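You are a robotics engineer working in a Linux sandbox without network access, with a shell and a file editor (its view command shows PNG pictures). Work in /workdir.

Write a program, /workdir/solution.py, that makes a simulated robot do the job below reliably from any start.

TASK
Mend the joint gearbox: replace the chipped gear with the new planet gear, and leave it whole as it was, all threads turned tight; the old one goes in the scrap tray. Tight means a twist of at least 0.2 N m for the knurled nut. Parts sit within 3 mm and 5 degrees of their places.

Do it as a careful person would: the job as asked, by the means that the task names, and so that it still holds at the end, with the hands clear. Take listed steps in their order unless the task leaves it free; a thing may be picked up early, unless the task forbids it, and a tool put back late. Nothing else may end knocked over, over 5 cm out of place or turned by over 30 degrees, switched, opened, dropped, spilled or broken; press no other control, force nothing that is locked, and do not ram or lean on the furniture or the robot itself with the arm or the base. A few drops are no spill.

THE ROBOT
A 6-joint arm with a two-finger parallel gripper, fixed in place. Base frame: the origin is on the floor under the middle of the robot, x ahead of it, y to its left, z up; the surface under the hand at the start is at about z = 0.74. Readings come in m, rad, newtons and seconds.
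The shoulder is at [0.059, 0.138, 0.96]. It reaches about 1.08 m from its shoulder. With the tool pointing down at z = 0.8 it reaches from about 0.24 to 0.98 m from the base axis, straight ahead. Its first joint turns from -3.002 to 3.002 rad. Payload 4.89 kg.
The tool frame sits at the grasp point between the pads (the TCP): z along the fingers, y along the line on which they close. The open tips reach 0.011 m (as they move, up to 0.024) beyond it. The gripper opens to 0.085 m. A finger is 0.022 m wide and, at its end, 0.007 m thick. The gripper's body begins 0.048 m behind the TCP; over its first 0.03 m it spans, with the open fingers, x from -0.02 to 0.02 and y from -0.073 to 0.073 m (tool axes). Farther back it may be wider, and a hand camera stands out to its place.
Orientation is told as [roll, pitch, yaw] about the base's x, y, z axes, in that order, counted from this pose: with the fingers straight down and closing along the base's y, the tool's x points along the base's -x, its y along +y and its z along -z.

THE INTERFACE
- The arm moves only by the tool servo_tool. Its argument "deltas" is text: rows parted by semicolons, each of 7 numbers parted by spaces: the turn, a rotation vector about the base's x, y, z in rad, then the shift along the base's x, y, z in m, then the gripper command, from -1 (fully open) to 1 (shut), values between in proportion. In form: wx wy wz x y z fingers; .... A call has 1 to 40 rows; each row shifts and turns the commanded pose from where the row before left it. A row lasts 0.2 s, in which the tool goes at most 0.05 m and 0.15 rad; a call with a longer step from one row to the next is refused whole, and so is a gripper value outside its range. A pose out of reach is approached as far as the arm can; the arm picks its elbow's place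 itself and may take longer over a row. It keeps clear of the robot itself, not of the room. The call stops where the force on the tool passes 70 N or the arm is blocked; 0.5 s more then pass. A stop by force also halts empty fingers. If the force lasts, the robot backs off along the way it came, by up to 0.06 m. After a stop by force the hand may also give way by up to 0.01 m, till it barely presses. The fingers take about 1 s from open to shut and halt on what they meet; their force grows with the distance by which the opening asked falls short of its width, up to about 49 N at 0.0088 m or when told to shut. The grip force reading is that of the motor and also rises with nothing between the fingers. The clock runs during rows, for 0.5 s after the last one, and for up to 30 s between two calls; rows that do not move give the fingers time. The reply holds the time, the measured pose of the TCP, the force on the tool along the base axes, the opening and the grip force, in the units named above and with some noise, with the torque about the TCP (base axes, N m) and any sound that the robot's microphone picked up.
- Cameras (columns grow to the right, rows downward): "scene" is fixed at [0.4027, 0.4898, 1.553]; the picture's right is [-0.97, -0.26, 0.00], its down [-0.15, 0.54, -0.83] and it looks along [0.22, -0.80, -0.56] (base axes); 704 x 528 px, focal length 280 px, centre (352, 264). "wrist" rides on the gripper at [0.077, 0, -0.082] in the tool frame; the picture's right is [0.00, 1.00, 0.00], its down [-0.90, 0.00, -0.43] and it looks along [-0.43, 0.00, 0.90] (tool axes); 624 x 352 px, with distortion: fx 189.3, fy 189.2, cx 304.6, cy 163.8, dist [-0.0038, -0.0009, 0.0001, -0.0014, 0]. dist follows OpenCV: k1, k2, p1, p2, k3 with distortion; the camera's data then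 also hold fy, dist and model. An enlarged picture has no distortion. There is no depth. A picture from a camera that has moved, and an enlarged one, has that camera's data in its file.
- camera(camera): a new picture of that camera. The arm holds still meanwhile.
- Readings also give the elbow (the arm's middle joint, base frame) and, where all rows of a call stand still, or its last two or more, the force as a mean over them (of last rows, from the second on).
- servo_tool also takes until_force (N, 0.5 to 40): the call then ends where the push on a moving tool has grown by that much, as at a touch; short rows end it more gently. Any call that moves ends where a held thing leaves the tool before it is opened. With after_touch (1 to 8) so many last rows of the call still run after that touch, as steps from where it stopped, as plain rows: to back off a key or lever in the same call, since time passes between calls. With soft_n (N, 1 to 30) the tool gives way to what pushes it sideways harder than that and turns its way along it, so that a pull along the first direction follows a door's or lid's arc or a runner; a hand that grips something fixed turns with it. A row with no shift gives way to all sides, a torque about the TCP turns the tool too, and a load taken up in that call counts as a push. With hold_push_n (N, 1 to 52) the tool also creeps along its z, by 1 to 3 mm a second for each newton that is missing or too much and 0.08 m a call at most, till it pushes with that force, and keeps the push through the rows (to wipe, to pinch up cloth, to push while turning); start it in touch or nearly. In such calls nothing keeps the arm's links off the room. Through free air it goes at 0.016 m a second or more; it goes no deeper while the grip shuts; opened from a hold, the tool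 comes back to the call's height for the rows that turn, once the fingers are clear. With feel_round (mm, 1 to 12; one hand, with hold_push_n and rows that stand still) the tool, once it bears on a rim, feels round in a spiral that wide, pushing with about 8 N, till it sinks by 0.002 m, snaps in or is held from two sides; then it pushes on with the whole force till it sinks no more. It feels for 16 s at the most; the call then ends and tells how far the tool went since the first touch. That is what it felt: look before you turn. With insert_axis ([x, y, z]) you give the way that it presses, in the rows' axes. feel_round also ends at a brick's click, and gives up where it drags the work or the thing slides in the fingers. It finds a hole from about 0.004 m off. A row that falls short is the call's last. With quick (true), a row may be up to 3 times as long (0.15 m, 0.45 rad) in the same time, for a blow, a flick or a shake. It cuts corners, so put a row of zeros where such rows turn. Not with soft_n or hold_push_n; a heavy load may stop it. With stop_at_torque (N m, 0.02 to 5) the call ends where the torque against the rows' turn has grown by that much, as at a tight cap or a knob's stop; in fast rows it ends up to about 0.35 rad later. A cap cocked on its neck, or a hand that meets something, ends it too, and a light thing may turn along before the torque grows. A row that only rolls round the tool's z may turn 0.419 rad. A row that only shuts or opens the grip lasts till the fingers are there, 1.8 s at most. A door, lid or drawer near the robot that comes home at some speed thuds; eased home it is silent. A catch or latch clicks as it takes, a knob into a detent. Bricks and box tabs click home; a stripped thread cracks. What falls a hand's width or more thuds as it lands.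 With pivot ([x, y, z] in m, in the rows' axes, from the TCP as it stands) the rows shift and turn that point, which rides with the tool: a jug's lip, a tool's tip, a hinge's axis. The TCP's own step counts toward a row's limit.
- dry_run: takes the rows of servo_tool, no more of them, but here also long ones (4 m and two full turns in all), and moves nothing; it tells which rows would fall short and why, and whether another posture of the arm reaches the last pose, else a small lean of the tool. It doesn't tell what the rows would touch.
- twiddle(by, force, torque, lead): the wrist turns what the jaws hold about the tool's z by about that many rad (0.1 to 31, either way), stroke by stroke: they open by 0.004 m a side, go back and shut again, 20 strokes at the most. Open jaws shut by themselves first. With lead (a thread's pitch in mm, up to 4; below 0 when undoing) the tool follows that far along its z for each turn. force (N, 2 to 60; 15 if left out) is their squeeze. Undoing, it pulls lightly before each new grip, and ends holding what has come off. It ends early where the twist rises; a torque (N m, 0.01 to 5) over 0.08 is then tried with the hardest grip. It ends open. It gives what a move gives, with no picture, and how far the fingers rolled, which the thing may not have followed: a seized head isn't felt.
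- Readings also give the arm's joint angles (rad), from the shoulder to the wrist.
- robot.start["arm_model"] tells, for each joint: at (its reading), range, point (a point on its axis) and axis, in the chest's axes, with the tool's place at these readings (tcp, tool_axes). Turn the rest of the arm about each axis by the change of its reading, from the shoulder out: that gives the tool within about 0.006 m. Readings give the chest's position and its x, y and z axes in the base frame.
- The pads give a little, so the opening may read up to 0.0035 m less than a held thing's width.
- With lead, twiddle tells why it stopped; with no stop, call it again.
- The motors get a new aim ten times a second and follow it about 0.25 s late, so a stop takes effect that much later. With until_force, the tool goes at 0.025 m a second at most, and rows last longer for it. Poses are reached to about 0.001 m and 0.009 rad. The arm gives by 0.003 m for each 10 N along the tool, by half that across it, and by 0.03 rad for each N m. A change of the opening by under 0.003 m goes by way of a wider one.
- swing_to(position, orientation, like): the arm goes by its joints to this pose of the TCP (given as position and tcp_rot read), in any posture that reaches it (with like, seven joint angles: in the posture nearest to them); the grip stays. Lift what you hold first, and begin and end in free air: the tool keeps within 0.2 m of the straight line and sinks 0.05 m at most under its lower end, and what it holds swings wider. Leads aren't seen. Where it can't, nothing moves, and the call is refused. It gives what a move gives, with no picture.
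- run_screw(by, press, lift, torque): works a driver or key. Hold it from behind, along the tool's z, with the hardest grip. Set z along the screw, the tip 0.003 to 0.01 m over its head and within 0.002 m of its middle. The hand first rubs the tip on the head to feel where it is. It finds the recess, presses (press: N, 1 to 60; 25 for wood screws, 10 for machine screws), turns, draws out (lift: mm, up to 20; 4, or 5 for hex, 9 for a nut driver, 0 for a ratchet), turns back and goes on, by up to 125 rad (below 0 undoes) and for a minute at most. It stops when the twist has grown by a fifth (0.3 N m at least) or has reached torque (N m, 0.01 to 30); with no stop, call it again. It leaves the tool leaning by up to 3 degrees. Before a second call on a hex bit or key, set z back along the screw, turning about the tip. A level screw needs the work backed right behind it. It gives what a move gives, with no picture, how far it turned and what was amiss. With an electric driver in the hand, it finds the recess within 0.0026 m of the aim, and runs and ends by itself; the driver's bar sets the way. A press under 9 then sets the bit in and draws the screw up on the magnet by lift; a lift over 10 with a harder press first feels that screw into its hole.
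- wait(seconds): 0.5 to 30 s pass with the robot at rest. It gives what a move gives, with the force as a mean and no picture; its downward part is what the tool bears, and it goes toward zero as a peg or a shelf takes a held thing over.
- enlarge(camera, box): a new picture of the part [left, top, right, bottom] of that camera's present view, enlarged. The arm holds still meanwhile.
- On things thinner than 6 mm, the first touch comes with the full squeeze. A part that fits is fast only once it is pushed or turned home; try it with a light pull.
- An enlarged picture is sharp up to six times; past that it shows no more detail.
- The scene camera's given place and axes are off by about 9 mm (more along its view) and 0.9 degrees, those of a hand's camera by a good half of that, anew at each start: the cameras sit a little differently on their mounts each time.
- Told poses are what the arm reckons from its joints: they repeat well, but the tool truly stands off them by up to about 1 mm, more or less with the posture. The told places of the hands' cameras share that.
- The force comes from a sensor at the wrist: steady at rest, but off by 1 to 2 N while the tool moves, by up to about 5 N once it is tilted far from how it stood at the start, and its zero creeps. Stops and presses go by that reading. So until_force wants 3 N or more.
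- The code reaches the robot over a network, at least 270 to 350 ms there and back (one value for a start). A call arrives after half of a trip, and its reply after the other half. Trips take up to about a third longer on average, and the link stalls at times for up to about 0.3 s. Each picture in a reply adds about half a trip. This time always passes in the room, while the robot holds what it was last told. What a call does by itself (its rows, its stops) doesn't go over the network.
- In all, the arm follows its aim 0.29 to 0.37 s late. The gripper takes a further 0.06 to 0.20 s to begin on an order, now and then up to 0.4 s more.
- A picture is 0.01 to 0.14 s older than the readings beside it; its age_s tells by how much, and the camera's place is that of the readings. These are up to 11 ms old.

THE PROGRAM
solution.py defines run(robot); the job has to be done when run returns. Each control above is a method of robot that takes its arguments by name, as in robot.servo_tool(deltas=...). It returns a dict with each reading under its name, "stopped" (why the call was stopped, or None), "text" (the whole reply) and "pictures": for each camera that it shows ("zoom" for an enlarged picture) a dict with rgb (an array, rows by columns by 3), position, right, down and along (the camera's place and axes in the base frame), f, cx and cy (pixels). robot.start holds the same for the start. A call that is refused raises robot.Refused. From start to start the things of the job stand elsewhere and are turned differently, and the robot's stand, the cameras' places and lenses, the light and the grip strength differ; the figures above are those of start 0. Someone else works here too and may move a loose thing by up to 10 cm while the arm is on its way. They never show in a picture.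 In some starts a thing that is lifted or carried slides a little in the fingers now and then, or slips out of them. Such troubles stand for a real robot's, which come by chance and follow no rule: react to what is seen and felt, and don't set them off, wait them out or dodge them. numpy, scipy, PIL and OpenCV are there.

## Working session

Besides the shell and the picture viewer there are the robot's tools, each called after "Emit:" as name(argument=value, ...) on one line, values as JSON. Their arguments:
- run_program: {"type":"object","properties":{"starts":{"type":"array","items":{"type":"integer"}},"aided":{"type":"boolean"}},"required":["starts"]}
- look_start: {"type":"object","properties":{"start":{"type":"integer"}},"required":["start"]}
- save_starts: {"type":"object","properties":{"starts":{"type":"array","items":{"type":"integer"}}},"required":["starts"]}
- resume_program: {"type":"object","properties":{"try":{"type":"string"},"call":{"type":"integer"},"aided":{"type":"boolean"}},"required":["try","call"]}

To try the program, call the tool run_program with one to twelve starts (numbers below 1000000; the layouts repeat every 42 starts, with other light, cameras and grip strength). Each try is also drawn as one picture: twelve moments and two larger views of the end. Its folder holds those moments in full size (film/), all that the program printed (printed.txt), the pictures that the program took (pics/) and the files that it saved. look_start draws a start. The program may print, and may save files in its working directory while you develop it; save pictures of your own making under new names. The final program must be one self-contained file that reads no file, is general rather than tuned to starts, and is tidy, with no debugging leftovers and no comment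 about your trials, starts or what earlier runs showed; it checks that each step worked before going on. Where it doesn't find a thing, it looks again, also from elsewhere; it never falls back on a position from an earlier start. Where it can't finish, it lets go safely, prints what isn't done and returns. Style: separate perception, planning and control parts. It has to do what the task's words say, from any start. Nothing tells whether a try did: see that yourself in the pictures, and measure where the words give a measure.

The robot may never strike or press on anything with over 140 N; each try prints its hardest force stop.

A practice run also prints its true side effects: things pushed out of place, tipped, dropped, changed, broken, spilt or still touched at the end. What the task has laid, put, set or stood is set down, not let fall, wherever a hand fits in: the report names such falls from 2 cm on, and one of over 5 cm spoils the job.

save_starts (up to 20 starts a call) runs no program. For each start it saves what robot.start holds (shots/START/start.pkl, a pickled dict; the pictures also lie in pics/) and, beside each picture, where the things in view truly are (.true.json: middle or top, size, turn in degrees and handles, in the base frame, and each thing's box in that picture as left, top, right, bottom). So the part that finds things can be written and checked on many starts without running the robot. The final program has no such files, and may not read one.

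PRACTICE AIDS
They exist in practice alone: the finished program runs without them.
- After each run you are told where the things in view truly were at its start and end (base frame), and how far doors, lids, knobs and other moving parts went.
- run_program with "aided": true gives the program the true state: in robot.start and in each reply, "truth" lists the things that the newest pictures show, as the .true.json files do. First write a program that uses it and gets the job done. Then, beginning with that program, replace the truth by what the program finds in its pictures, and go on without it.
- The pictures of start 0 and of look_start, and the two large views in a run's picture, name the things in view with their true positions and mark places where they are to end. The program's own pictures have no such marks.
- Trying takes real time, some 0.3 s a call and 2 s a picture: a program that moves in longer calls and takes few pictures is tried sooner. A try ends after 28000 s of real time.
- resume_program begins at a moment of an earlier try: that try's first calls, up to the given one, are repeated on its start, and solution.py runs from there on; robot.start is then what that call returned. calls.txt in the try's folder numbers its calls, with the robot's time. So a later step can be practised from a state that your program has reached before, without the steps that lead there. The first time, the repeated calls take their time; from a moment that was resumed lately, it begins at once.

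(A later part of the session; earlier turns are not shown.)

```bash
cd /workdir && ls -la . src src_v1 && wc -l src/*.py && cat build.sh && cat src/a_geom.py
```

```text
.:
total 172
drwxr-xr-x  9 agent agent  4096 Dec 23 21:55 .
drwxr-xr-x 22 root  root   4096 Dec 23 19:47 ..
-rwxr-xr-x  1 agent agent   164 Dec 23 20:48 build.sh
-rw-r--r--  1 agent agent   208 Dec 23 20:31 c18.npy
-rw-r--r--  1 agent agent  2457 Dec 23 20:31 cal0.py
-rw-r--r--  1 agent agent  1152 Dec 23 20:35 dev.py
-rw-r--r--  1 agent agent   493 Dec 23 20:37 g.txt
-rw-r--r--  1 agent agent  3413 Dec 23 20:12 lib0.py
-rw-r--r--  1 agent agent   292 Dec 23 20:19 logs.py
-rw-r--r--  1 agent agent   727 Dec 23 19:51 mont.py
drwxr-xr-x  2 agent agent  4096 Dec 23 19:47 pics
-rw-r--r--  1 agent agent   639 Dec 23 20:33 rect.py
drwxr-xr-x 24 agent agent  4096 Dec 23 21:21 runs
drwxr-xr-x 22 agent agent  4096 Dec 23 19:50 shots
-rw-r--r--  1 agent agent 60208 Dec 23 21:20 solution.py
drwxr-xr-x  2 agent agent  4096 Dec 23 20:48 src
drwxr-xr-x  2 agent agent  4096 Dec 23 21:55 src_v1
drwxr-xr-x  3 agent agent  4096 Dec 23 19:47 start0
-rw-r--r--  1 agent agent   610 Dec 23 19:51 summ.py
-rw-r--r--  1 agent agent  1068 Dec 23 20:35 t1.py
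-rw-r--r--  1 agent agent  1315 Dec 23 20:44 t2.py
-rw-r--r--  1 agent agent   188 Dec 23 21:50 t3.py
-rw-r--r--  1 agent agent   950 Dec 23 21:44 t4.py
-rw-r--r--  1 agent agent   454 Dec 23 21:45 t5.py
-rw-r--r--  1 agent agent  2358 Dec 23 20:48 tail_dev.py
-rw-r--r--  1 agent agent   890 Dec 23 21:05 tail_x.py
-rw-r--r--  1 agent agent  3619 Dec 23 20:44 tune.py
-rw-r--r--  1 agent agent  2050 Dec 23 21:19 tune2.py
drwxr-xr-x  2 agent agent  4096 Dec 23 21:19 v

src:
total 80
drwxr-xr-x 2 agent agent  4096 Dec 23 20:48 .
drwxr-xr-x 9 agent agent  4096 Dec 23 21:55 ..
-rw-r--r-- 1 agent agent 10620 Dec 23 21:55 a_geom.py
-rw-r--r-- 1 agent agent 10149 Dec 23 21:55 b_fit.py
-rw-r--r-- 1 agent agent  8008 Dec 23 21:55 c_find.py
-rw-r--r-- 1 agent agent  9794 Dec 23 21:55 d_plan.py
-rw-r--r-- 1 agent agent  7814 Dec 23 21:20 e_ctrl.py
-rw-r--r-- 1 agent agent 19145 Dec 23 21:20 f_job.py

src_v1:
total 76
drwxr-xr-x 2 agent agent  4096 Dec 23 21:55 .
drwxr-xr-x 9 agent agent  4096 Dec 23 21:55 ..
-rw-r--r-- 1 agent agent  9893 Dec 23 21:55 a_geom.py
-rw-r--r-- 1 agent agent  9870 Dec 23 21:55 b_fit.py
-rw-r--r-- 1 agent agent  6382 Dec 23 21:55 c_find.py
-rw-r--r-- 1 agent agent  5143 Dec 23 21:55 d_plan.py
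-rw-r--r-- 1 agent agent  7814 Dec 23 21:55 e_ctrl.py
-rw-r--r-- 1 agent agent 19145 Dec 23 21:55 f_job.py
  273 src/a_geom.py
  202 src/b_fit.py
  142 src/c_find.py
  206 src/d_plan.py
  172 src/e_ctrl.py
  413 src/f_job.py
 1408 total
#!/bin/sh
cd /workdir; cat src/[a-z]_*.py > solution.py; [ "$1" = clean ] || cat ${1:-tail_dev.py} >> solution.py
python3 -c "import solution" && wc -l solution.py
"""Mends the joint gearbox: swaps its chipped planet gear for the new one and closes it again.

The file has five parts: geometry, perception, planning, control, and the job that uses them.
Lengths are in metres and angles in radians, in the robot's base frame unless said otherwise.
"""
from dataclasses import dataclass, field

import cv2
import numpy as np
from scipy.ndimage import map_coordinates
from scipy.optimize import least_squares
from scipy.spatial.transform import Rotation

# ======================================================================================
# Geometry: poses, and the shapes of the parts and of the hand
# ======================================================================================

MM = 0.001
UP = np.array([0.0, 0.0, 1.0])
THIRD = 2 * np.pi / 3
TOOL_DOWN = np.diag([-1.0, 1.0, -1.0])


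def turn(vector):
    return Rotation.from_rotvec(vector).as_matrix()


def turn_between(start, end):
    """The rotation vector that takes one set of axes to another."""
    return Rotation.from_matrix(end @ start.T).as_rotvec()


def wrap(angle, period=2 * np.pi):
    return (angle + period / 2) % period - period / 2


def heading(angle):
    return np.array([np.cos(angle), np.sin(angle), 0.0])


def bearing(vector):
    return np.arctan2(vector[1], vector[0])


def unit(vector):
    return vector / np.linalg.norm(vector)


def flat_distance(a, b):
    return np.hypot(a[0] - b[0], a[1] - b[1])


def at_height(point, z):
    return np.array([point[0], point[1], z])


@dataclass
class Pose:
    """A place and a set of axes. A part's place is the middle of its underside."""
    p: np.ndarray
    R: np.ndarray

    @staticmethod
    def upright(p, yaw=0.0):
        return Pose(np.array(p, float), turn(UP * yaw))

    @staticmethod
    def tool(p, yaw=0.0, pitch=0.0):
        return Pose(np.array(p, float), turn(UP * yaw) @ turn([0, pitch, 0]) @ TOOL_DOWN)

    def __matmul__(self, other):
        return Pose(self.p + self.R @ other.p, self.R @ other.R)

    def inverse(self):
        return Pose(-self.R.T @ self.p, self.R.T)

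    def apply(self, points):
        return np.asarray(points) @ self.R.T + self.p

    def shifted(self, shift):
        return Pose(self.p + shift, self.R)

    @property
    def yaw(self):
        return np.arctan2(self.R[1, 0] - self.R[0, 1], self.R[0, 0] + self.R[1, 1])

    @property
    def tool_yaw(self):
        return np.arctan2(-self.R[0, 1], self.R[1, 1])

    @property
    def tilt(self):
        return np.arccos(np.clip(self.R[2, 2], -1, 1))


def poses_between(start, goal, spin, count):
    """Even steps from one pose to another, the last included, that turn by `spin` about the vertical."""
    lean = turn_between(turn(UP * spin) @ start.R, goal.R)
    return [Pose(start.p + share * (goal.p - start.p), turn(share * lean) @ turn(UP * share * spin) @ start.R)
            for share in np.arange(1, count + 1) / count]


def circle(radius, z, count=48, centre=(0, 0)):
    angles = np.arange(count) * 2 * np.pi / count
    return np.c_[centre[0] + radius * np.cos(angles), centre[1] + radius * np.sin(angles),
                 np.full(count, z)] * MM


def lathe(*profile, count=48):
    """The corners of a round solid, from (radius, height) pairs in mm."""
    return np.vstack([circle(radius, z, count) for radius, z in profile])


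def mirrored(*corners):
    """Corners given in mm, with their mirror images across the x-z plane."""
    corners = np.array(corners, float) * MM
    return np.vstack([corners, corners * [1, -1, 1]])


def around(points, count):
    return [points @ turn(UP * 2 * np.pi * k / count).T for k in range(count)]


def slab(plan, bottom, top):
    """The corners of a plate, from one half of its plan in mm."""
    return mirrored(*[(x, y, z) for x, y in plan for z in (bottom, top)])


def filled(solids):
    """Points all through some convex solids."""
    shares = np.linspace(0, 1, 9)[:, None, None]
    clouds = []
    for solid in solids:
        corners = solid[::1 + len(solid) // 24]
        first, second = np.triu_indices(len(corners), 1)
        clouds.append((corners[first] * shares + corners[second] * (1 - shares)).reshape(-1, 3))
    return np.unique(np.round(np.vstack(clouds) / MM), axis=0) * MM


@dataclass
class Mark:
    """A line on a part's face. Its channel is higher on its left (sign 1), lower (-1) or either (0)."""
    points: np.ndarray
    channel: str
    sign: int
    side: int       # 1 on top, -1 underneath


def hole(radius, z, channel, sign, centre=(0, 0)):
    points, side = circle(radius, z, 40, centre), 1 if z > 0 else -1
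    return Mark(np.vstack([points, points[:1]])[::side], channel, sign, side)


@dataclass(eq=False)
class Shape:
    """A kind of part: convex solids whose outline shows in a channel, and how it is gripped."""
    name: str
    colour: str
    channel: str
    sign: int                   # 1 if it is higher in that channel than what lies round it, -1 if lower, else 0
    solids: list
    rims: list = field(default_factory=list)    # like solids, but hollow, so that they hide nothing
    marks: list = field(default_factory=list)
    period: float = 0.0         # the turn after which it looks the same
    grip_width: float = 0.0
    grip_height: float = 0.0    # of the finger tips over its underside
    mesh_depth: float = 0.0     # over this last stretch of its way home it has to be turned right too
    waist: tuple = None         # the height and width at which a small part is gripped when it has toppled
    thread: float = 0.0         # this last stretch of its way home is screwed

    def __post_init__(self):
        self.bulk = self.solids + self.rims
        corners = np.vstack(self.bulk)
        self.radius = np.hypot(corners[:, 0], corners[:, 1]).max()
        self.height = corners[:, 2].max()
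        self.cloud = filled(self.bulk)

    def middle(self, pose):
        return pose.apply(UP * self.height / 2)

    def resting(self, axes, place):
        """The pose in which it lies on a place, turned in a given way."""
        p = place - axes @ UP * self.height / 2
        return Pose(at_height(p, place[2] - (self.cloud @ axes[2]).min()), axes)


def gear_shape(name, colour, channel):
    flank = [(14, 2), (16.5, 2.3), (18, 2.1), (19.6, 1.3), (20.9, 0.35)]
    tooth = np.vstack([slab(flank, 0, 7.5), mirrored((14, 0.8, 8.8), (19, 0.5, 8.8))])
    body = [lathe((15, 0), (15, 8), (14.2, 8.8)), lathe((7.4, 8.8), (7.4, 21.7), (6.6, 22.5))]
    marks = [hole(3.3, 21.1, 'light', -1), hole(3.3, 0, 'light', -1)]
    return Shape(name, colour, channel, 1, body + around(tooth, 12), marks=marks, period=np.pi / 6,
                 grip_width=0.015, grip_height=0.012, mesh_depth=0.014, waist=(0.004, 0.0405))


def ring_shape():
    hub = lathe((13.8, 26), (13.8, 65), (13, 66))
    spokes = around(slab([(10, 5.5), (48, 5.5)], 26, 31.8), 3)
    rim = lathe((62.5, 0), (63.8, 1.5), (63.8, 31), (63, 31.8), count=72)
    return Shape('ring gear', 'orange', 'orange', 1, [hub, *spokes], rims=[rim], marks=[hole(4.3, 65, 'light', -1)],
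                 period=THIRD, grip_width=0.028, grip_height=0.04, mesh_depth=0.016)


def cover_shape():
    arm = slab([(15, 14), (82, 11), (85, 10.3), (87.4, 8.5), (89, 5.8), (89.5, 3)], 0, 7.7)
    marks = [hole(3.6, 8, 'light', 0, 79 * heading(k * THIRD)) for k in range(3)]
    marks += [hole(14.8, 22.6, 'light', 0), hole(23.6, 22.6, 'light', 0)]
    return Shape('bearing cover', 'any', 'light', 0, [lathe((24, 0), (24, 22.2)), *around(arm, 3)], marks=marks,
                 period=THIRD, grip_width=0.048, grip_height=0.011, mesh_depth=0.025)


def nut_shape():
    ribs = around(slab([(11.5, 1.5), (12.9, 0.2)], 7, 15), 18)
    body = [lathe((11.9, 6), (11.9, 16)), lathe((7.5, 0), (7.5, 6))]
    marks = [hole(3.3, 16, 'light', -1), hole(3.3, 0, 'light', -1)]
    return Shape('knurled nut', 'dark', 'light', -1, body + ribs, marks=marks, period=np.pi / 9,
                 grip_width=0.0255, grip_height=0.003, waist=(0.011, 0.0255), thread=0.006)


def tray_shape():
    end = mirrored(*[(55 + radius * np.cos(angle), 45 + radius * np.sin(angle), z)
                     for radius, z in ((3.5, 0), (10, 28)) for angle in np.linspace(0, np.pi / 2, 4)])
    return Shape('scrap tray', 'red', 'orange', 1, [np.vstack(around(end, 2))], period=np.pi)


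NEW_GEAR = gear_shape('planet gear', 'blue', 'blue')
OLD_GEAR = gear_shape('chipped gear', 'brown', 'orange')
RING = ring_shape()
COVER = cover_shape()
NUT = nut_shape()
TRAY = tray_shape()
RING_HUB = Shape('ring hub', 'orange', 'pale', -1, [lathe((14, 57), (14, 65), (13.2, 66)), lathe((15, 56.9), (15, 57))],
                 marks=RING.marks)     # as it shows in the cover's bore

# The gearbox, in its own frame: on the table under its shaft, with x towards a stud.
PLATE_RADIUS = 0.088
PLATE_LEVEL = 0.058
COVER_LEVEL = 0.092
NUT_LEVEL = 0.100
STUDS = [0.079 * heading(k * THIRD) + UP * NUT_LEVEL for k in range(3)]
PINS = [0.036 * heading(np.pi + k * THIRD) + UP * PLATE_LEVEL for k in range(3)]
HOUSING = [slab([(-76, 76), (76, 76)], 0, 12), lathe((88, 0), (88, 58)), lathe((21, 58), (21, 68)),
           lathe((8, 58), (8, 81)), lathe((4, 58), (4, 115)),
           *around(lathe((8, 58), (8, 92)) + [0.079, 0, 0], 3), *around(lathe((3, 92), (3, 112)) + [0.079, 0, 0], 3),
           *around(lathe((3, 58), (3, 80)) - [0.036, 0, 0], 3)]
THREAD_PITCH = 0.001
TRAY_FLOOR = 0.004

TABLE_LEVEL = 0.74
REACH = 0.93
WIDE_OPEN = 0.085


def tip_reach(opening):
    """How far the finger tips stand out beyond the TCP."""
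    return np.interp(opening, [0, 0.015, 0.026, 0.04, 0.06, 0.085], [0.0237, 0.024, 0.0238, 0.0226, 0.0191, 0.0106])


def finger_solids(opening):
    """The fingers and the palm as convex solids in the tool's frame."""
    y, z = opening / 2 / MM, tip_reach(opening) / MM
    pad = [(x, y + dy, z + dz) for x, dz in ((-8, 0), (8, 0), (-11, -4), (11, -4), (-11, -39), (11, -39)) for dy in (0, 7)]
    back = [(x, y + dy, z + dz) for x in (-7.5, 7.5) for dy, dz in ((7, -6), (12, -8), (17, -30), (7, -30))]
    link = [(x, yy, zz) for x in (-15, 15)
            for yy, zz in ((y, z - 38), (y + 16, z - 32), (min(y + 40, 70), z - 58), (5, -60), (55, -70))]
    solids = [np.array(s) * MM * [1, side, 1] for s in (pad, back, link) for side in (1, -1)]
    return solids + [slab([(-28, 38), (28, 38)], -70, -50)]


def hand_cloud(opening):
    """Points all through the hand and its camera, in the tool's frame."""
    wrist, camera = lathe((42, -78), (42, -260), count=12), slab([(40, 40), (105, 40)], -125, -68)
    return filled(finger_solids(opening) + [wrist, camera])
```

```bash
cd /workdir && cat src/b_fit.py src/c_find.py
```

```text
# ======================================================================================
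# Perception: pictures in, poses out
# ======================================================================================

class View:
    """A picture with its camera, corrected for the way the camera really sits on its mount."""

    def __init__(self, picture, mount_error=np.zeros(6), tool=None, opening=0.0):
        self.picture, self.tool, self.opening = picture, tool, opening
        self.rgb = np.asarray(picture['rgb'], np.float32)
        self.size = np.array(self.rgb.shape[1::-1])
        self.f = picture['f']
        self.centre = np.array([picture['cx'], picture['cy']]) - 0.5
        self.camera = self.camera_for(mount_error)
        self._channels = {}
        self._hand_mask = None

    def camera_for(self, mount_error):
        axes = np.stack([self.picture[key] for key in ('right', 'down', 'along')], 1)
        return Pose(np.array(self.picture['position']), axes) @ Pose(mount_error[:3], turn(mount_error[3:]))

    def project(self, points, camera=None):
        camera = camera or self.camera
        local = (points - camera.p) @ camera.R
        return self.centre + self.f * local[..., :2] / np.maximum(local[..., 2:], 0.005)

    def cast(self, pixels, z):
        """Where the pixels' rays meet the level z."""
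        flat = (np.asarray(pixels, float) - self.centre) / self.f
        rays = np.concatenate([flat, np.ones_like(flat[..., :1])], -1) @ self.camera.R.T
        return self.camera.p + rays * (z - self.camera.p[2]) / np.minimum(rays[..., 2:], -0.02)

    def pixels_per_metre(self, point):
        return self.f / max((point - self.camera.p) @ self.camera.R[:, 2], 0.02)

    def contains(self, pixels, margin=2):
        return np.all((pixels > margin) & (pixels < self.size - 1 - margin), -1)

    def draw(self, solids, mask=None):
        """Fills in the outlines of convex solids."""
        mask = np.zeros(self.size[::-1], np.uint8) if mask is None else mask
        for solid in solids:
            corners = np.round(np.clip(self.project(solid), -2e4, 2e4) * 16).astype(np.int32)
            cv2.fillConvexPoly(mask, cv2.convexHull(corners), 1, shift=4)
        return mask

    @property
    def hand_mask(self):
        if self._hand_mask is None:
            solids = [] if self.tool is None else [self.tool.apply(s) for s in finger_solids(self.opening)]
            self._hand_mask = cv2.dilate(self.draw(solids), np.ones((7, 7), np.uint8))
        return self._hand_mask

    def channel(self, name, blur=0.8):
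        """One of 'light', 'pale', 'orange' and 'blue', scaled so that a clear edge is a step of 0.2 or more."""
        if (name, blur) not in self._channels:
            red, green, blue = cv2.split(cv2.GaussianBlur(self.rgb, (0, 0), blur))
            total = red + green + blue
            if name in ('light', 'pale'):
                level = total if name == 'light' else np.minimum(red, blue)
                image = np.log(level + 0.25 * np.percentile(level[::4, ::4], 90) + 1)
            else:
                image = (red - blue) / (cv2.GaussianBlur(total, (0, 0), 4 * blur + 2) + 40) * (1.5 if name == 'orange' else -1.5)
            self._channels[name, blur] = image
        return self._channels[name, blur]

    def sample(self, image, pixels):
        return map_coordinates(image, [pixels[..., 1], pixels[..., 0]], order=1, mode='nearest')

    def covered(self, mask, pixels):
        index = np.clip(np.round(pixels).astype(int), 0, self.size - 1)
        return mask[index[..., 1], index[..., 0]] > 0


@dataclass
class Edges:
    """Points along a part's visible edges, in its own frame, with their normals in one picture."""
    points: np.ndarray
    normals: np.ndarray
    channels: np.ndarray
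    signs: np.ndarray


def spaced_along(view, pose, line, spacing):
    """Evenly spaced points on a line of a part, their pixels, and the normals to its right in the picture."""
    pixels = view.project(pose.apply(line))
    steps = np.diff(pixels, axis=0)
    lengths = np.linalg.norm(steps, axis=1) + 1e-9
    ends = np.cumsum(lengths)
    along = np.arange(spacing / 2, min(ends[-1], 1e4), spacing)
    index = np.searchsorted(ends, along)
    share = (1 - (ends[index] - along) / lengths[index])[:, None]
    points = line[index] * (1 - share) + line[index + 1] * share
    normals = steps[index][:, ::-1] * [-1, 1] / lengths[index, None]
    return points, view.project(pose.apply(points)), normals


def visible_edges(view, shape, pose, hidden_by=(), spacing=4.0):
    """The part's outline and marks, less what the hand or the given solids may hide."""
    own = view.draw([pose.apply(solid) for solid in shape.solids])
    hidden = view.draw(hidden_by, view.hand_mask.copy())
    found = []

    def keep(points, pixels, normals, shown, channel, sign):
        shown = shown & view.contains(pixels) & ~view.covered(hidden, pixels)
        count = shown.sum()
        found.append((points[shown], normals[shown], np.full(count, channel, object), np.full(count, sign)))

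    for solid in shape.bulk:
        corners = view.project(pose.apply(solid)).astype(np.float32)
        hull = cv2.convexHull(corners, clockwise=True, returnPoints=False)[:, 0]
        points, pixels, normals = spaced_along(view, pose, solid[np.r_[hull, hull[0]]], spacing)
        keep(points, pixels, normals, ~view.covered(own, pixels + 2.5 * normals), shape.channel, shape.sign)
    for mark in shape.marks:
        towards_camera = view.camera.p - pose.apply(mark.points[0])
        if mark.side * unit(towards_camera) @ pose.R[:, 2] > 0.3:
            points, pixels, normals = spaced_along(view, pose, mark.points, spacing)
            keep(points, pixels, normals, np.ones(len(points), bool), mark.channel, mark.sign)
    return Edges(*[np.concatenate(column) for column in zip(*found)])


def contrast(view, edges, pixels, gap, blur):
    """The step across each edge, positive where it is as the part's model has it."""
    steps = np.zeros(pixels.shape[:-1])
    for name in set(edges.channels):
        chosen = edges.channels == name
        image, here, offset = view.channel(name, blur), pixels[..., chosen, :], gap * edges.normals[chosen]
        steps[..., chosen] = view.sample(image, here - offset) - view.sample(image, here + offset)
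    return np.where(edges.signs == 0, np.abs(steps), steps * edges.signs)


def search_poses(view, shape, seeds, reach, hidden_by=(), axes=np.eye(3)[:2]):
    """The seed poses, each slid by up to `reach` along two axes to where it fits best; the best first."""
    step = max(3.0 / view.pixels_per_metre(seeds[0].p), reach / 14)
    gap = step * view.pixels_per_metre(seeds[0].p)
    line = np.arange(-round(reach / step), round(reach / step) + 1) * step
    shifts = np.stack(np.meshgrid(line, line), -1).reshape(-1, 2) @ axes
    scored = [(-np.inf, seeds[0])]
    for seed in seeds:
        edges = visible_edges(view, shape, seed, hidden_by, spacing=8.0)
        if len(edges.points) >= 12:
            pixels = view.project(seed.apply(edges.points) + shifts[:, None])
            steps = contrast(view, edges, pixels, gap, round(gap / 2)) * ~view.covered(view.hand_mask, pixels)
            scores = np.clip(steps, -0.1, 0.25).mean(1)
            scored.append((scores.max(), seed.shifted(shifts[scores.argmax()])))
    return [pose for _, pose in sorted(scored, key=lambda entry: -entry[0])]


@dataclass
class Fit:
    pose: Pose
    support: float      # the share of the part's expected edges that the picture shows


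def nearest_edges(view, edges, pose, window):
    """For each edge point: the pixel of the picture's edge next to it, and that edge's step."""
    pixels = view.project(pose.apply(edges.points))
    offsets = np.arange(-window, window + 0.25, 0.5)
    steps = contrast(view, edges, pixels + offsets[:, None, None] * edges.normals, 1.0, 0.8)
    best = np.clip(np.argmax(steps * np.exp(-0.5 * (offsets / window) ** 2)[:, None], 0), 1, len(offsets) - 2)
    before, peak, after = (steps[best + k, np.arange(len(best))] for k in (-1, 0, 1))
    between = np.clip(0.5 * (after - before) / np.maximum(2 * peak - before - after, 1e-4), -1, 1)
    return pixels + (offsets[best] + 0.5 * between)[:, None] * edges.normals, peak


def refine_pose(views, shape, pose, leeway, hidden_by=(), frame=np.eye(3)):
    """Pulls a pose onto the edges in some pictures.

    `leeway` tells how far it may be off along and about the axes of `frame`; 0 holds it fast.
    """
    start, leeway = pose, np.asarray(leeway, float)
    free = np.flatnonzero(leeway)

    def posed(values):
        change = np.zeros(6)
        change[free] = values * leeway[free]
        axes = turn(frame @ change[3:]) @ start.R
        return Pose(shape.middle(start) + frame @ change[:3] - axes @ UP * shape.height / 2, axes)

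    def misses(values):
        trial = posed(values)
        return np.concatenate([np.sum((view.project(trial.apply(edges.points)) - targets) * edges.normals, 1)
                               for view, edges, targets in zip(views, outlines, all_targets)])

    values = np.zeros(len(free))
    for window in (9, 7, 5, 4, 3, 3):
        outlines = [visible_edges(view, shape, pose, hidden_by) for view in views]
        if min(len(edges.points) for edges in outlines) < 20:
            return Fit(pose, 0.0)
        all_targets, steps = zip(*[nearest_edges(view, edges, pose, window) for view, edges in zip(views, outlines)])
        steps = np.concatenate(steps)
        for _ in range(3):
            miss = misses(values)
            slopes = np.stack([(misses(values + 1e-3 * nudge) - miss) / 1e-3 for nudge in np.eye(len(free))], 1)
            weights = 0.1 * np.clip(steps / 0.08, 0, 1) / (1 + (miss / (0.35 * window)) ** 2) ** 2
            values = values - np.linalg.solve(slopes.T * weights @ slopes + np.eye(len(free)),
                                              slopes.T * weights @ miss + values)
        pose = posed(values)
    tolerance = max(1.5, 0.4 * MM * views[0].pixels_per_metre(pose.p))
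    return Fit(pose, float(np.mean((np.abs(misses(values)) < tolerance) & (steps > 0.025))))


def yaw_seeds(shape, pose, spread):
    """The pose, turned about its own axis by steps that are fine enough for its teeth or arms."""
    step = min(shape.period / 5, 0.004 / shape.radius) or 1.0
    count = int(min(spread, shape.period / 2) / step + 0.5)
    return [pose @ Pose.upright(np.zeros(3), k * step) for k in range(-count, count + 1)]


def best_fit(fits):
    return max(fits, key=lambda fit: fit.support)


def fit_standing(view, shape, guess, reach, spread, play=0.0005, hidden_by=()):
    """A part that stands upright within `reach` and `spread` of the guess, and within `play` of its level."""
    pose = search_poses(view, shape, yaw_seeds(shape, guess, spread), reach, hidden_by)[0]
    return refine_pose([view], shape, pose, [0.004, 0.004, play, 0, 0, 0.1 * bool(shape.period)], hidden_by)


def fit_held(view, shape, guess):
    """A part between the pads, which may have slid along them or swivelled between them."""
    axes = view.tool.R
    seeds = yaw_seeds(shape, guess, 0.002 / shape.radius)
    pose = search_poses(view, shape, seeds, 0.008, axes=axes.T[[0, 2]])[0]
    return refine_pose([view], shape, pose, [0.003, 0.001, 0.003, 0.005, 0.04, 0.06], frame=axes)


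def attitudes(shape, yaw):
    """Sets of axes spread over the ways in which a part may lie: a small one may topple, a large one only lean."""
    step, steepest = (np.pi / 8, np.pi) if shape.waist else (0.25, 0.5)
    count = round(shape.period * shape.radius / 0.004) if shape.waist else 12
    spins = [turn(UP * (yaw + wrap(k * shape.period / count, shape.period))) for k in range(count)]
    leans = [turn(heading(angle) * tilt) for tilt in np.arange(0, steepest + 0.01, step)
             for angle in np.linspace(0, 2 * np.pi, max(1, round(2 * np.pi * np.sin(tilt) / step)), endpoint=False)]
    return [lean @ spin for lean in leans for spin in spins]


def fit_fallen(views, shape, places, yaw, reach):
    """A part that lies in any way near one of some places, from two pictures taken from different sides."""
    leeway = [0.006] * 3 + [0.15] * 3
    seeds = [shape.resting(axes, place) for place in places for axes in attitudes(shape, yaw)]
    fits = []
    for first, second in (views, views[::-1]):
        for pose in search_poses(first, shape, seeds, reach)[:6]:
            pose = refine_pose([first], shape, pose, leeway).pose
            ray = unit(shape.middle(pose) - first.camera.p)
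            pose = search_poses(second, shape, [pose], 0.02, axes=np.array([ray, 0 * ray]))[0]
            fits.append(refine_pose(views, shape, pose, leeway))
    return refine_pose(views, shape, best_fit(fits).pose, leeway)


def calibrate_mount(views, hub):
    """The camera's error on its mount, and the pose of the ring's hub, from pictures of that hub."""
    leeway = np.array([0.005] * 3 + [0.012] * 3 + [0.01, 0.01, 0.004])
    values = np.zeros(9)
    marks = []
    for view in views:
        ray = hub.apply(UP * RING_HUB.height) - view.camera.p
        guesses = [hub.shifted(unit(ray) * depth) for depth in (-0.014, -0.005, 0.004, 0.012)]
        fit = best_fit(fit_standing(view, RING_HUB, guess, 0.016, 0, play=0.006) for guess in guesses)
        if fit.support > 0.6:
            edges = visible_edges(view, RING_HUB, fit.pose)
            targets, steps = nearest_edges(view, edges, fit.pose, 3)
            weights = np.clip(steps / 0.08, 0, 1) / (view.pixels_per_metre(fit.pose.p) * MM * np.sqrt(len(steps)))
            marks.append((view, edges, targets, weights))

    def misses(trial):
        error, pose = trial[:6] * leeway[:6], hub.shifted(trial[6:] * leeway[6:])
        return [np.sum((view.project(pose.apply(edges.points), view.camera_for(error)) - targets) * edges.normals, 1)
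                * weights for view, edges, targets, weights in marks]

    for _ in range(3):
        values = least_squares(lambda trial: np.concatenate([*misses(trial), 0.1 * trial]), values).x
        scatter = [np.linalg.norm(miss) * MM for miss in misses(values)]
        if len(marks) < 6 or max(scatter) < 0.4 * MM:
            break
        marks.pop(int(np.argmax(scatter)))
    if len(marks) < 5 or max(scatter) > 0.8 * MM:
        return None
    return values[:6] * leeway[:6], hub.shifted(values[6:] * leeway[6:])


def colour_mask(view, colour):
    """The pixels of one colour, judged against the colour of the table, or with 'any' all that shows edges."""
    rgb = cv2.GaussianBlur(view.rgb, (0, 0), 1.0) + 4
    clear = view.hand_mask == 0
    if colour == 'any':
        levels = np.log(rgb + 0.1 * np.median(rgb))
        slope = np.hypot(cv2.Sobel(levels, -1, 1, 0), cv2.Sobel(levels, -1, 0, 1)).max(-1) / 8
        edges = slope > max(0.022, 4 * np.median(slope[clear]))
        return cv2.morphologyEx((edges & clear).astype(np.uint8), cv2.MORPH_CLOSE, np.ones((5, 5), np.uint8))
    tint = np.median(rgb[clear] / rgb[clear].mean(-1, keepdims=True), 0)
    red, green, blue = cv2.split((rgb / tint).astype(np.float32))
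    total = red + green + blue
    warmth, hue = (red - blue) / total, (green - blue) / np.maximum(red - blue, 1)
    if colour == 'dark':
        surround = cv2.medianBlur(np.clip(total / 3, 0, 255).astype(np.uint8), 41) * 3.0
        mask = (total < 0.55 * surround) & (np.abs(warmth) < 0.15)
    else:
        mask = {'blue': warmth < -0.17,
                'red': (warmth > 0.25) & (hue < 0.13),
                'orange': (warmth > 0.28) & (hue > 0.15) & (hue < 0.46),
                'brown': (warmth > 0.15) & (hue > 0.46) & (hue < 0.8)}[colour]
    return cv2.morphologyEx((mask & clear).astype(np.uint8), cv2.MORPH_CLOSE, np.ones((3, 3), np.uint8))


def blobs(view, colour, level, known=()):
    """The outlines of the blobs of a colour, as they would lie on a level, less what the known solids cover."""
    mask = colour_mask(view, colour) * (cv2.dilate(view.draw(known), np.ones((3, 3), np.uint8)) == 0)
    outlines = cv2.findContours(mask, cv2.RETR_EXTERNAL, cv2.CHAIN_APPROX_NONE)[0]
    return [view.cast(outline[:, 0], level)[:, :2].astype(np.float32) for outline in outlines if len(outline) > 5]


def spots(view, shape, level, known=()):
    """Where blobs of a part's colour and about its size stand on a level."""
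    circles = [cv2.minEnclosingCircle(blob) for blob in blobs(view, shape.colour, level + shape.height / 2, known)]
    return [at_height(middle, level) for middle, radius in circles if 0.5 < radius / shape.radius < 1.9]


def gearbox_spot(view, table):
    """The middle of the largest cluster of orange, which the ring gear shows between the cover's arms."""
    patches = [(blob.mean(0), cv2.contourArea(blob)) for blob in blobs(view, RING.colour, table + COVER_LEVEL)]
    patches = [(middle, area) for middle, area in patches if np.linalg.norm(middle) < REACH]
    clusters = [[patch for patch in patches if flat_distance(patch[0], middle) < 0.11] for middle, _ in patches]
    middles, areas = zip(*max(clusters, key=lambda c: sum(area for _, area in c), default=[((0, 0), 0)]))
    return at_height(np.average(middles, 0, areas), table) if sum(areas) > 0.002 else None


def bare_table(view, centre, known):
    """Points on the table round a centre, and how far each is from anything else or from the table's edge."""
    cell = 0.004
    line = np.arange(-0.48, 0.481, cell)
    points = centre + np.stack([*np.meshgrid(line, line), np.zeros((len(line),) * 2)], -1)
    pixels = view.project(points)
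    taken = view.draw(known, colour_mask(view, 'any') | view.hand_mask)
    bare = (view.contains(pixels) & ~view.covered(taken, pixels)).astype(np.uint8)
    bare = cv2.morphologyEx(np.pad(bare[1:-1, 1:-1], 1), cv2.MORPH_OPEN, np.ones((5, 5), np.uint8))
    labels = cv2.connectedComponents(bare, connectivity=4)[1]
    near = (np.linalg.norm(points - centre, axis=-1) < 0.25) & (bare > 0)
    table = labels == np.bincount(labels[near], minlength=1).argmax()
    room = cv2.distanceTransform((table & (bare > 0)).astype(np.uint8), cv2.DIST_L2, 5) * cell
    return points.reshape(-1, 3), room.ravel()
```

```bash
cd /workdir && cat src/d_plan.py
```

```text
# ======================================================================================
# Planning: what lies where, how to grip it, where to park it, and which way to carry it
# ======================================================================================

JAW_ROOM = 0.012        # by how much the jaws open wider than a part
MAX_YAW = 2.1
PITCH_RANGE = (-0.45, 0.95)     # near the table; a pitch below 0 lowers the hand's camera
OVERVIEWS = [(-0.11, 0, 0.35), (0.03, 0, 0.31), (-0.04, -0.17, 0.33), (-0.04, 0.17, 0.33)]


@dataclass(eq=False)
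class Part:
    shape: Shape
    pose: Pose              # where it was last seen or put
    seat: Pose = None       # where it belongs in the gearbox
    seat_yaw: float = 0.0   # how the hand stands to put it there
    adrift: bool = False    # it has fallen or toppled since

    @property
    def solids(self):
        return [self.pose.apply(solid) for solid in self.shape.bulk]


@dataclass
class Bench:
    gearbox: Pose
    parts: list = field(default_factory=list)
    points: np.ndarray = None   # places on the table,
    room: np.ndarray = None     # and how much bare table was seen round each

    @property
    def level(self):
        return self.gearbox.p[2]

    def add(self, shape, pose):
        self.parts.append(Part(shape, pose))
        return self.parts[-1]

    def others(self, part):
        return [other for other in self.parts if other is not part and not other.adrift]

    def solids(self, without=None):
        housing = [self.gearbox.apply(solid) for solid in HOUSING]
        return housing + [solid for part in self.others(without) for solid in part.solids]

    def distance_out(self, point):
        return flat_distance(point, self.gearbox.p)

    def rule_out(self, spot, radius):
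        self.room = np.minimum(self.room, np.linalg.norm((self.points - spot)[:, :2], axis=1) - radius)


class Relief:
    """The heights of the known things as seen from above, each grown sideways by a margin."""
    CELL = 0.002
    SIZE = 700

    def __init__(self, bench, margin, without=None):
        self.corner = bench.gearbox.p[:2] - self.CELL * self.SIZE / 2
        heights = np.full((self.SIZE, self.SIZE), bench.level, np.float32)
        for solid in sorted(bench.solids(without), key=lambda solid: solid[:, 2].max()):
            cv2.fillConvexPoly(heights, cv2.convexHull(self.cells(solid)), float(solid[:, 2].max()))
        width = 2 * round(margin / self.CELL) + 1
        self.heights = cv2.dilate(heights, cv2.getStructuringElement(cv2.MORPH_ELLIPSE, (width, width)))

    def cells(self, points):
        return np.clip(np.round((points[:, :2] - self.corner) / self.CELL), 0, self.SIZE - 1).astype(np.int32)

    def headroom(self, points):
        columns, rows = self.cells(points).T
        return np.min(points[:, 2] - self.heights[rows, columns])

    def clearing_height(self, start, goal, cloud):
        """The least height of the TCP at which the cloud that it carries gets from one pose to another."""
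        spin = goal.tool_yaw - start.tool_yaw
        count = 1 + int(flat_distance(start.p, goal.p) / 0.008 + np.linalg.norm(turn_between(start.R, goal.R)) / 0.05)
        way = [start, *poses_between(start, goal, spin, count)]
        return max(pose.p[2] - self.headroom(pose.apply(cloud)) for pose in way)


@dataclass
class Grasp:
    pose: Pose
    width: float
    square: bool    # the hand stands along the part's axis, as it must to put it in


def grasp_options(part, yaw):
    """Groups of ways to grip a part, the best first; within a group, those nearest to `yaw` first."""
    shape, pose = part.shape, part.pose
    yaws = sorted(wrap(yaw + np.arange(-15, 16) * 0.2), key=lambda other: abs(other - yaw))
    lean = bearing(pose.R[:, 2])

    def hand(point, depth, yaw, pitch, width):
        return Pose.tool(point, yaw, pitch) @ Pose.upright(UP * (depth - tip_reach(width)))

    if pose.tilt < 0.6:
        base = Pose(pose.p, turn(heading(lean + np.pi / 2) * pose.tilt))
        for pitch in (0, 0.3, -0.3, 0.6):
            tips = UP * (shape.grip_height + 0.009 * abs(np.sin(pitch)))
            yield [Grasp(base @ hand(tips, 0, other, pitch, shape.grip_width), shape.grip_width, pitch == 0)
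                   for other in yaws]
    elif shape.waist:
        waist, width = pose.apply(UP * shape.waist[0]), shape.waist[1]
        height = waist[2] - pose.apply(shape.cloud)[:, 2].min()
        for pitch, side in ((PITCH_RANGE[0], np.pi), (0, np.pi), (0, 0), (0.45, np.pi), (0.45, 0), (PITCH_RANGE[0], 0)):
            depth = min((height - 0.0025 - 0.008 * abs(np.sin(pitch))) / np.cos(pitch), 0.008)
            yield [Grasp(hand(waist, depth, other, pitch, width), width, False)
                   for other in (yaws if pose.tilt > 2.95 else [lean + side])]


def plan_grasp(bench, part, yaw):
    """The best way to grip a part that the things round it allow."""
    reliefs = [Relief(bench, margin, without=part) for margin in (0.008, 0.004, 0.0)]
    for group in grasp_options(part, yaw):
        cloud = hand_cloud(group[0].width + JAW_ROOM)
        for relief in reliefs:
            for grasp in group:
                if abs(grasp.pose.tool_yaw) <= MAX_YAW and relief.headroom(grasp.pose.apply(cloud)) > 0.0005:
                    return grasp
    return None


def plan_lift(bench, part, hand, square):
    """Where the hand first takes a part: off its support, out from under the gearbox's plate, and level."""
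    middle = part.shape.middle(part.pose)
    if middle[2] > bench.level + PLATE_LEVEL:
        shift = UP * 0.03
    else:
        overhang = max(PLATE_RADIUS + part.shape.radius + 0.005 - bench.distance_out(middle), 0)
        shift = UP * 0.012 + overhang * heading(bearing(middle - bench.gearbox.p))
    if not square:
        return hand.shifted(shift)
    return Pose.tool(hand.p + shift + UP * part.shape.radius * np.sin(part.pose.tilt), hand.tool_yaw)


def plan_route(bench, start, goal):
    """Poses on the way from one pose to another that go round the gearbox, where a small part would get lost."""
    centre = bench.gearbox.p
    first = bearing(start.p - centre)
    sweep = wrap(bearing(goal.p - centre) - first)
    count = 1 + int(abs(sweep) / 0.5)
    way = poses_between(start, goal, goal.tool_yaw - start.tool_yaw, count)
    for share, pose in zip(np.arange(1, count) / count, way):
        radius = np.clip(bench.distance_out(pose.p), PLATE_RADIUS + 0.03, None)
        pose.p = at_height(centre + radius * heading(first + share * sweep), pose.p[2])
    return way


def plan_seating(part, grip):
    """The hand's pose with a held part in its seat; a small part goes in whichever way looks the same."""
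    goal = part.seat @ grip.inverse()
    if part.shape.period < THIRD:
        spin = part.seat_yaw - goal.tool_yaw
        spin -= wrap(spin, part.shape.period) if part.shape.mesh_depth else 0
        goal = part.seat @ Pose.upright(np.zeros(3), spin) @ grip.inverse()
    return goal


def plan_parking(bench, part):
    """Bare places for a part, with room for the hand; first those that are near and on its side of the gearbox."""
    centre, radius, points, room = bench.gearbox.p, part.shape.radius, bench.points, bench.room
    for other in bench.others(part):
        room = np.minimum(room, np.linalg.norm((points - other.pose.p)[:, :2], axis=1) - other.shape.radius)
    spare = room - max(radius + 0.02, 0.045)
    usable = ((spare > 0) & (np.linalg.norm(points - centre, axis=1) > max(radius + 0.13, 0.17))
              & ((points - centre) @ heading(bearing(centre)) < 0.05) & (np.hypot(*points[:, :2].T) > 0.36))
    points, origin = points[usable], at_height(part.pose.p, bench.level)
    ways = origin + np.linspace(0, 1, 30)[:, None, None] * (points - origin)
    share_over_gearbox = np.mean(np.linalg.norm(ways - centre, axis=-1) < 0.1, 0)
    cost = np.linalg.norm(points - origin, axis=1) * (1 + 3 * share_over_gearbox) - 2 * np.minimum(spare[usable], 0.025)
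    return points[np.argsort(cost)[::20]]


def plan_set_down(bench, part, grip, width, yaw, spots):
    """The hand's pose with a held part on the first spot that has room, as upright as the hand can bring it.

    A hand that has to lean for that leans away from the back of the table.
    """
    axis = TOOL_DOWN @ grip.R[:, 2]
    pitch = np.clip(wrap(-np.arctan2(axis[0], axis[2]) - 0.55) + 0.55, *PITCH_RANGE)
    yaws = [yaw, 0.0] if abs(pitch) < 0.35 else [MAX_YAW, -MAX_YAW, 1.6, -1.6]
    lowest = np.vstack([grip.apply(part.shape.cloud), hand_cloud(width)])
    cloud, relief = hand_cloud(width + JAW_ROOM), Relief(bench, 0.015, without=part)
    for spot in spots:
        for other in yaws:
            axes = Pose.tool(spot, other, pitch).R
            goal = Pose(at_height(spot - axes @ part.shape.middle(grip), spot[2] - (lowest @ axes[2]).min()), axes)
            if relief.headroom(goal.apply(cloud)) > -0.001:
                return goal
    return None


def calibration_poses(hub_top):
    """Poses from which the camera sees the ring's hub from near and far and from all sides."""
    stances = [((0, 0, 0.11), 0, 0), ((0.06, 0, 0.05), 0, 0), ((0.01, 0, 0.06), 1.4, 0.3), ((0, 0, 0.04), 2.0, 0),
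               ((0.03, 0.06, 0.07), 0.5, 0), ((0, 0, 0.04), -2.0, 0), ((0.01, 0, 0.06), -1.4, 0.3), ((0, 0, 0.04), 0, 0)]
    return [Pose.tool(hub_top, yaw, pitch) @ Pose.upright(-np.array(offset)) for offset, yaw, pitch in stances]


def inspection_poses(bench, shape, place):
    """Two poses, well above whatever lies on a place, from which the gearbox does not hide it."""
    inwards = np.clip(bearing(bench.gearbox.p - place), -1.4, 1.4) if bench.distance_out(place) > 0.05 else 0.0
    return [Pose.tool(place + UP * (0.04 + 1.6 * shape.radius), inwards + side) for side in (-0.7, 0.7)]
```

```bash
cd /workdir && cat src/e_ctrl.py
```

```text
# ======================================================================================
# Control: the arm, the gripper and the hand's camera
# ======================================================================================

class Failure(Exception):
    """Something that ends the job."""


class Mishap(Failure):
    """Something after which a step can be tried again."""


class Arm:
    """Keeps track of the commanded pose, from which the robot's rows count."""
    WRIST_END = 2.85
    ROLL_STEP = 0.41

    def __init__(self, robot):
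        self.robot, self.reading = robot, robot.start
        self.aim = self.tool
        self.asked_opening = WIDE_OPEN
        self.held_width = None

    @property
    def tool(self):
        axes = Rotation.from_euler('xyz', self.reading['tcp_rot']).as_matrix() @ TOOL_DOWN
        return Pose(np.array(self.reading['position']), axes)

    @property
    def opening(self):
        return self.reading['opening']

    @property
    def wrist(self):
        return self.reading['joint angles'][-1]

    def row(self, spin=(0, 0, 0), shift=(0, 0, 0)):
        return np.array([*spin, *shift, np.clip(1 - 2 * self.asked_opening / WIDE_OPEN, -1, 1)])

    def jaw_row(self, opening):
        self.asked_opening = opening
        return self.row()

    def roll_rows(self, angle, step=ROLL_STEP):
        count = int(abs(angle) / step) + 1
        return [self.row(UP * angle / count)] * count

    def send(self, rows, **options):
        """Runs rows, and tells whether they were stopped."""
        for first in range(0, len(rows), 40):
            batch = np.array(rows[first:first + 40])
            deltas = '; '.join(' '.join(f'{value:.6f}' for value in row) for row in batch)
            self.reading = self.robot.servo_tool(deltas=deltas, **options)
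            for row in batch:
                self.aim = Pose(self.aim.p + row[3:6], turn(row[:3]) @ self.aim.R)
            stopped = self.reading['stopped']
            lost = self.held_width is not None and self.opening < self.held_width - 0.005
            if lost or 'hold_push_n' in options or (stopped and not options):
                self.aim = self.tool
            elif stopped:
                spin = wrap(self.tool.tool_yaw - self.aim.tool_yaw) if batch[:, 2].any() else 0
                self.aim = Pose(at_height(self.aim.p, self.tool.p[2]), turn(UP * spin) @ self.aim.R)
            if lost or (stopped and 'left the tool' in stopped):
                self.aim, self.held_width = self.tool, None
                raise Mishap('it slipped out of the fingers')
            if stopped:
                return True
        return False

    def rows_to(self, goal, step):
        yaw = self.aim.tool_yaw
        yaw += 2 * np.pi * round((self.reading['joint angles'][0] - self.wrist - yaw) / (2 * np.pi))
        spin = goal.tool_yaw - yaw
        lean = np.linalg.norm(turn_between(turn(UP * spin) @ self.aim.R, goal.R))
        count = 1 + int(max(np.linalg.norm(goal.p - self.aim.p) / step, (abs(spin) + lean) / 0.14))
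        way = [self.aim, *poses_between(self.aim, goal, spin, count)]
        return [self.row(turn_between(a.R, b.R), b.p - a.p) for a, b in zip(way, way[1:])]

    def move(self, goal, step=0.04):
        """Goes through free air. The aim is drawn towards where the tool settles, which evens out its bias."""
        if self.send(self.rows_to(goal, step)):
            raise Mishap(f"the arm was held up ({self.reading['stopped']})")
        tool = self.tool
        if np.linalg.norm(tool.p - goal.p) > 0.004:
            self.aim = tool
            raise Mishap('the arm did not get there')
        self.aim = Pose(self.aim.p + 0.3 * (tool.p - self.aim.p), turn(0.3 * turn_between(self.aim.R, tool.R)) @ self.aim.R)

    def rise(self, height, step=0.04):
        self.move(self.aim.shifted(UP * height), step)

    def feel_to(self, z, force):
        """Goes straight up or down to a height, and tells whether a force stopped it before."""
        count = 1 + int(abs(z - self.aim.p[2]) / 0.003)
        return self.send([self.row(shift=UP * (z - self.aim.p[2]) / count)] * count, until_force=force)

    def open_to(self, opening):
        self.held_width = None
        if abs(opening - self.asked_opening) > 0.001:
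            self.send([self.jaw_row(opening)])

    def take_hold(self, width):
        self.send([self.jaw_row(0.0)])
        if abs(self.opening - width) > 0.0035:
            raise Mishap('the fingers did not close on it')
        self.held_width = self.opening

    def feel_for_hole(self):
        self.send([self.row()] * 10, hold_push_n=10, feel_round=3)

    def waggle(self, angle):
        """Pushes lightly while turning to and fro, so that teeth or studs find their gaps."""
        rows = [row for swing in (1, -2, 1) for row in self.roll_rows(swing * angle, angle / 4)]
        self.send(rows, hold_push_n=6)

    def wind_back(self, way, opening, z):
        """Lets go and turns the wrist to the start of a stroke; way is 1 for undoing and -1 for doing up."""
        self.held_width = None
        rows = [self.jaw_row(opening), *self.roll_rows(self.wrist - way * self.WRIST_END)]
        if self.send(rows + [self.row(shift=UP * (z - self.aim.p[2]))]):
            raise Mishap('the hand cannot turn round the nut')

    def stroke(self, angle, opening, torque, step=ROLL_STEP):
        """Grips and turns; tells how far it turned and whether the torque stopped it."""
        before = self.wrist
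        stopped = self.send([self.jaw_row(opening), *self.roll_rows(angle, step)], stop_at_torque=torque)
        return before - self.wrist, stopped

    def tighten(self, opening, torque):
        """Turns on in small steps with the hardest grip; tells whether the twist has stood at `torque` again and again.

        The pads ride over a knurl's ribs, so that one high reading would prove little.
        """
        self.send([self.jaw_row(opening), *self.roll_rows(self.wrist - self.reading['joint angles'][0] + 1.2)])
        zero, twists = self.reading['torque'][2], []
        self.send([self.jaw_row(0.0)])
        for _ in range(36):
            self.send(self.roll_rows(-0.09, 0.031), stop_at_torque=0.7)
            twists.append(self.reading['torque'][2] - zero)
            if twists[-1] > 2.5 * torque or sum(twist > torque for twist in twists) == 7:
                return True
        return False


class Eyes:
    """The hand's camera."""

    def __init__(self, robot, arm):
        self.robot, self.arm = robot, arm
        self.mount_error = np.zeros(6)
        self.start_view = View(robot.start['pictures']['wrist'], tool=arm.tool, opening=arm.opening)
        self.mount = arm.tool.inverse() @ self.start_view.camera

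    def look(self, points=None, margin=0.0):
        """A picture of some points, as large as they fit in with a margin; without points, of all in view."""
        whole = self.start_view
        middle, half = whole.size / 2, whole.size / 2
        if points is not None:
            camera = self.arm.tool @ self.mount @ Pose(self.mount_error[:3], turn(self.mount_error[3:]))
            pixels = whole.project(points, camera)
            low, high = pixels.min(0), pixels.max(0)
            border = margin * whole.f / np.linalg.norm(points.mean(0) - camera.p)
            half = half * np.clip(np.max(((high - low) / 2 + border) / half), 1 / 6, 1)
            middle = np.clip((low + high) / 2, half, whole.size - half)
        box = [int(round(value)) for value in (*(middle - half), *(middle + half))]
        picture = self.robot.enlarge(camera='wrist', box=box)['pictures']['zoom']
        return View(picture, self.mount_error, self.arm.tool, self.arm.opening)

    def look_at(self, shape, pose, margin=0.01):
        return self.look(pose.apply(np.vstack(shape.bulk)), margin)
```

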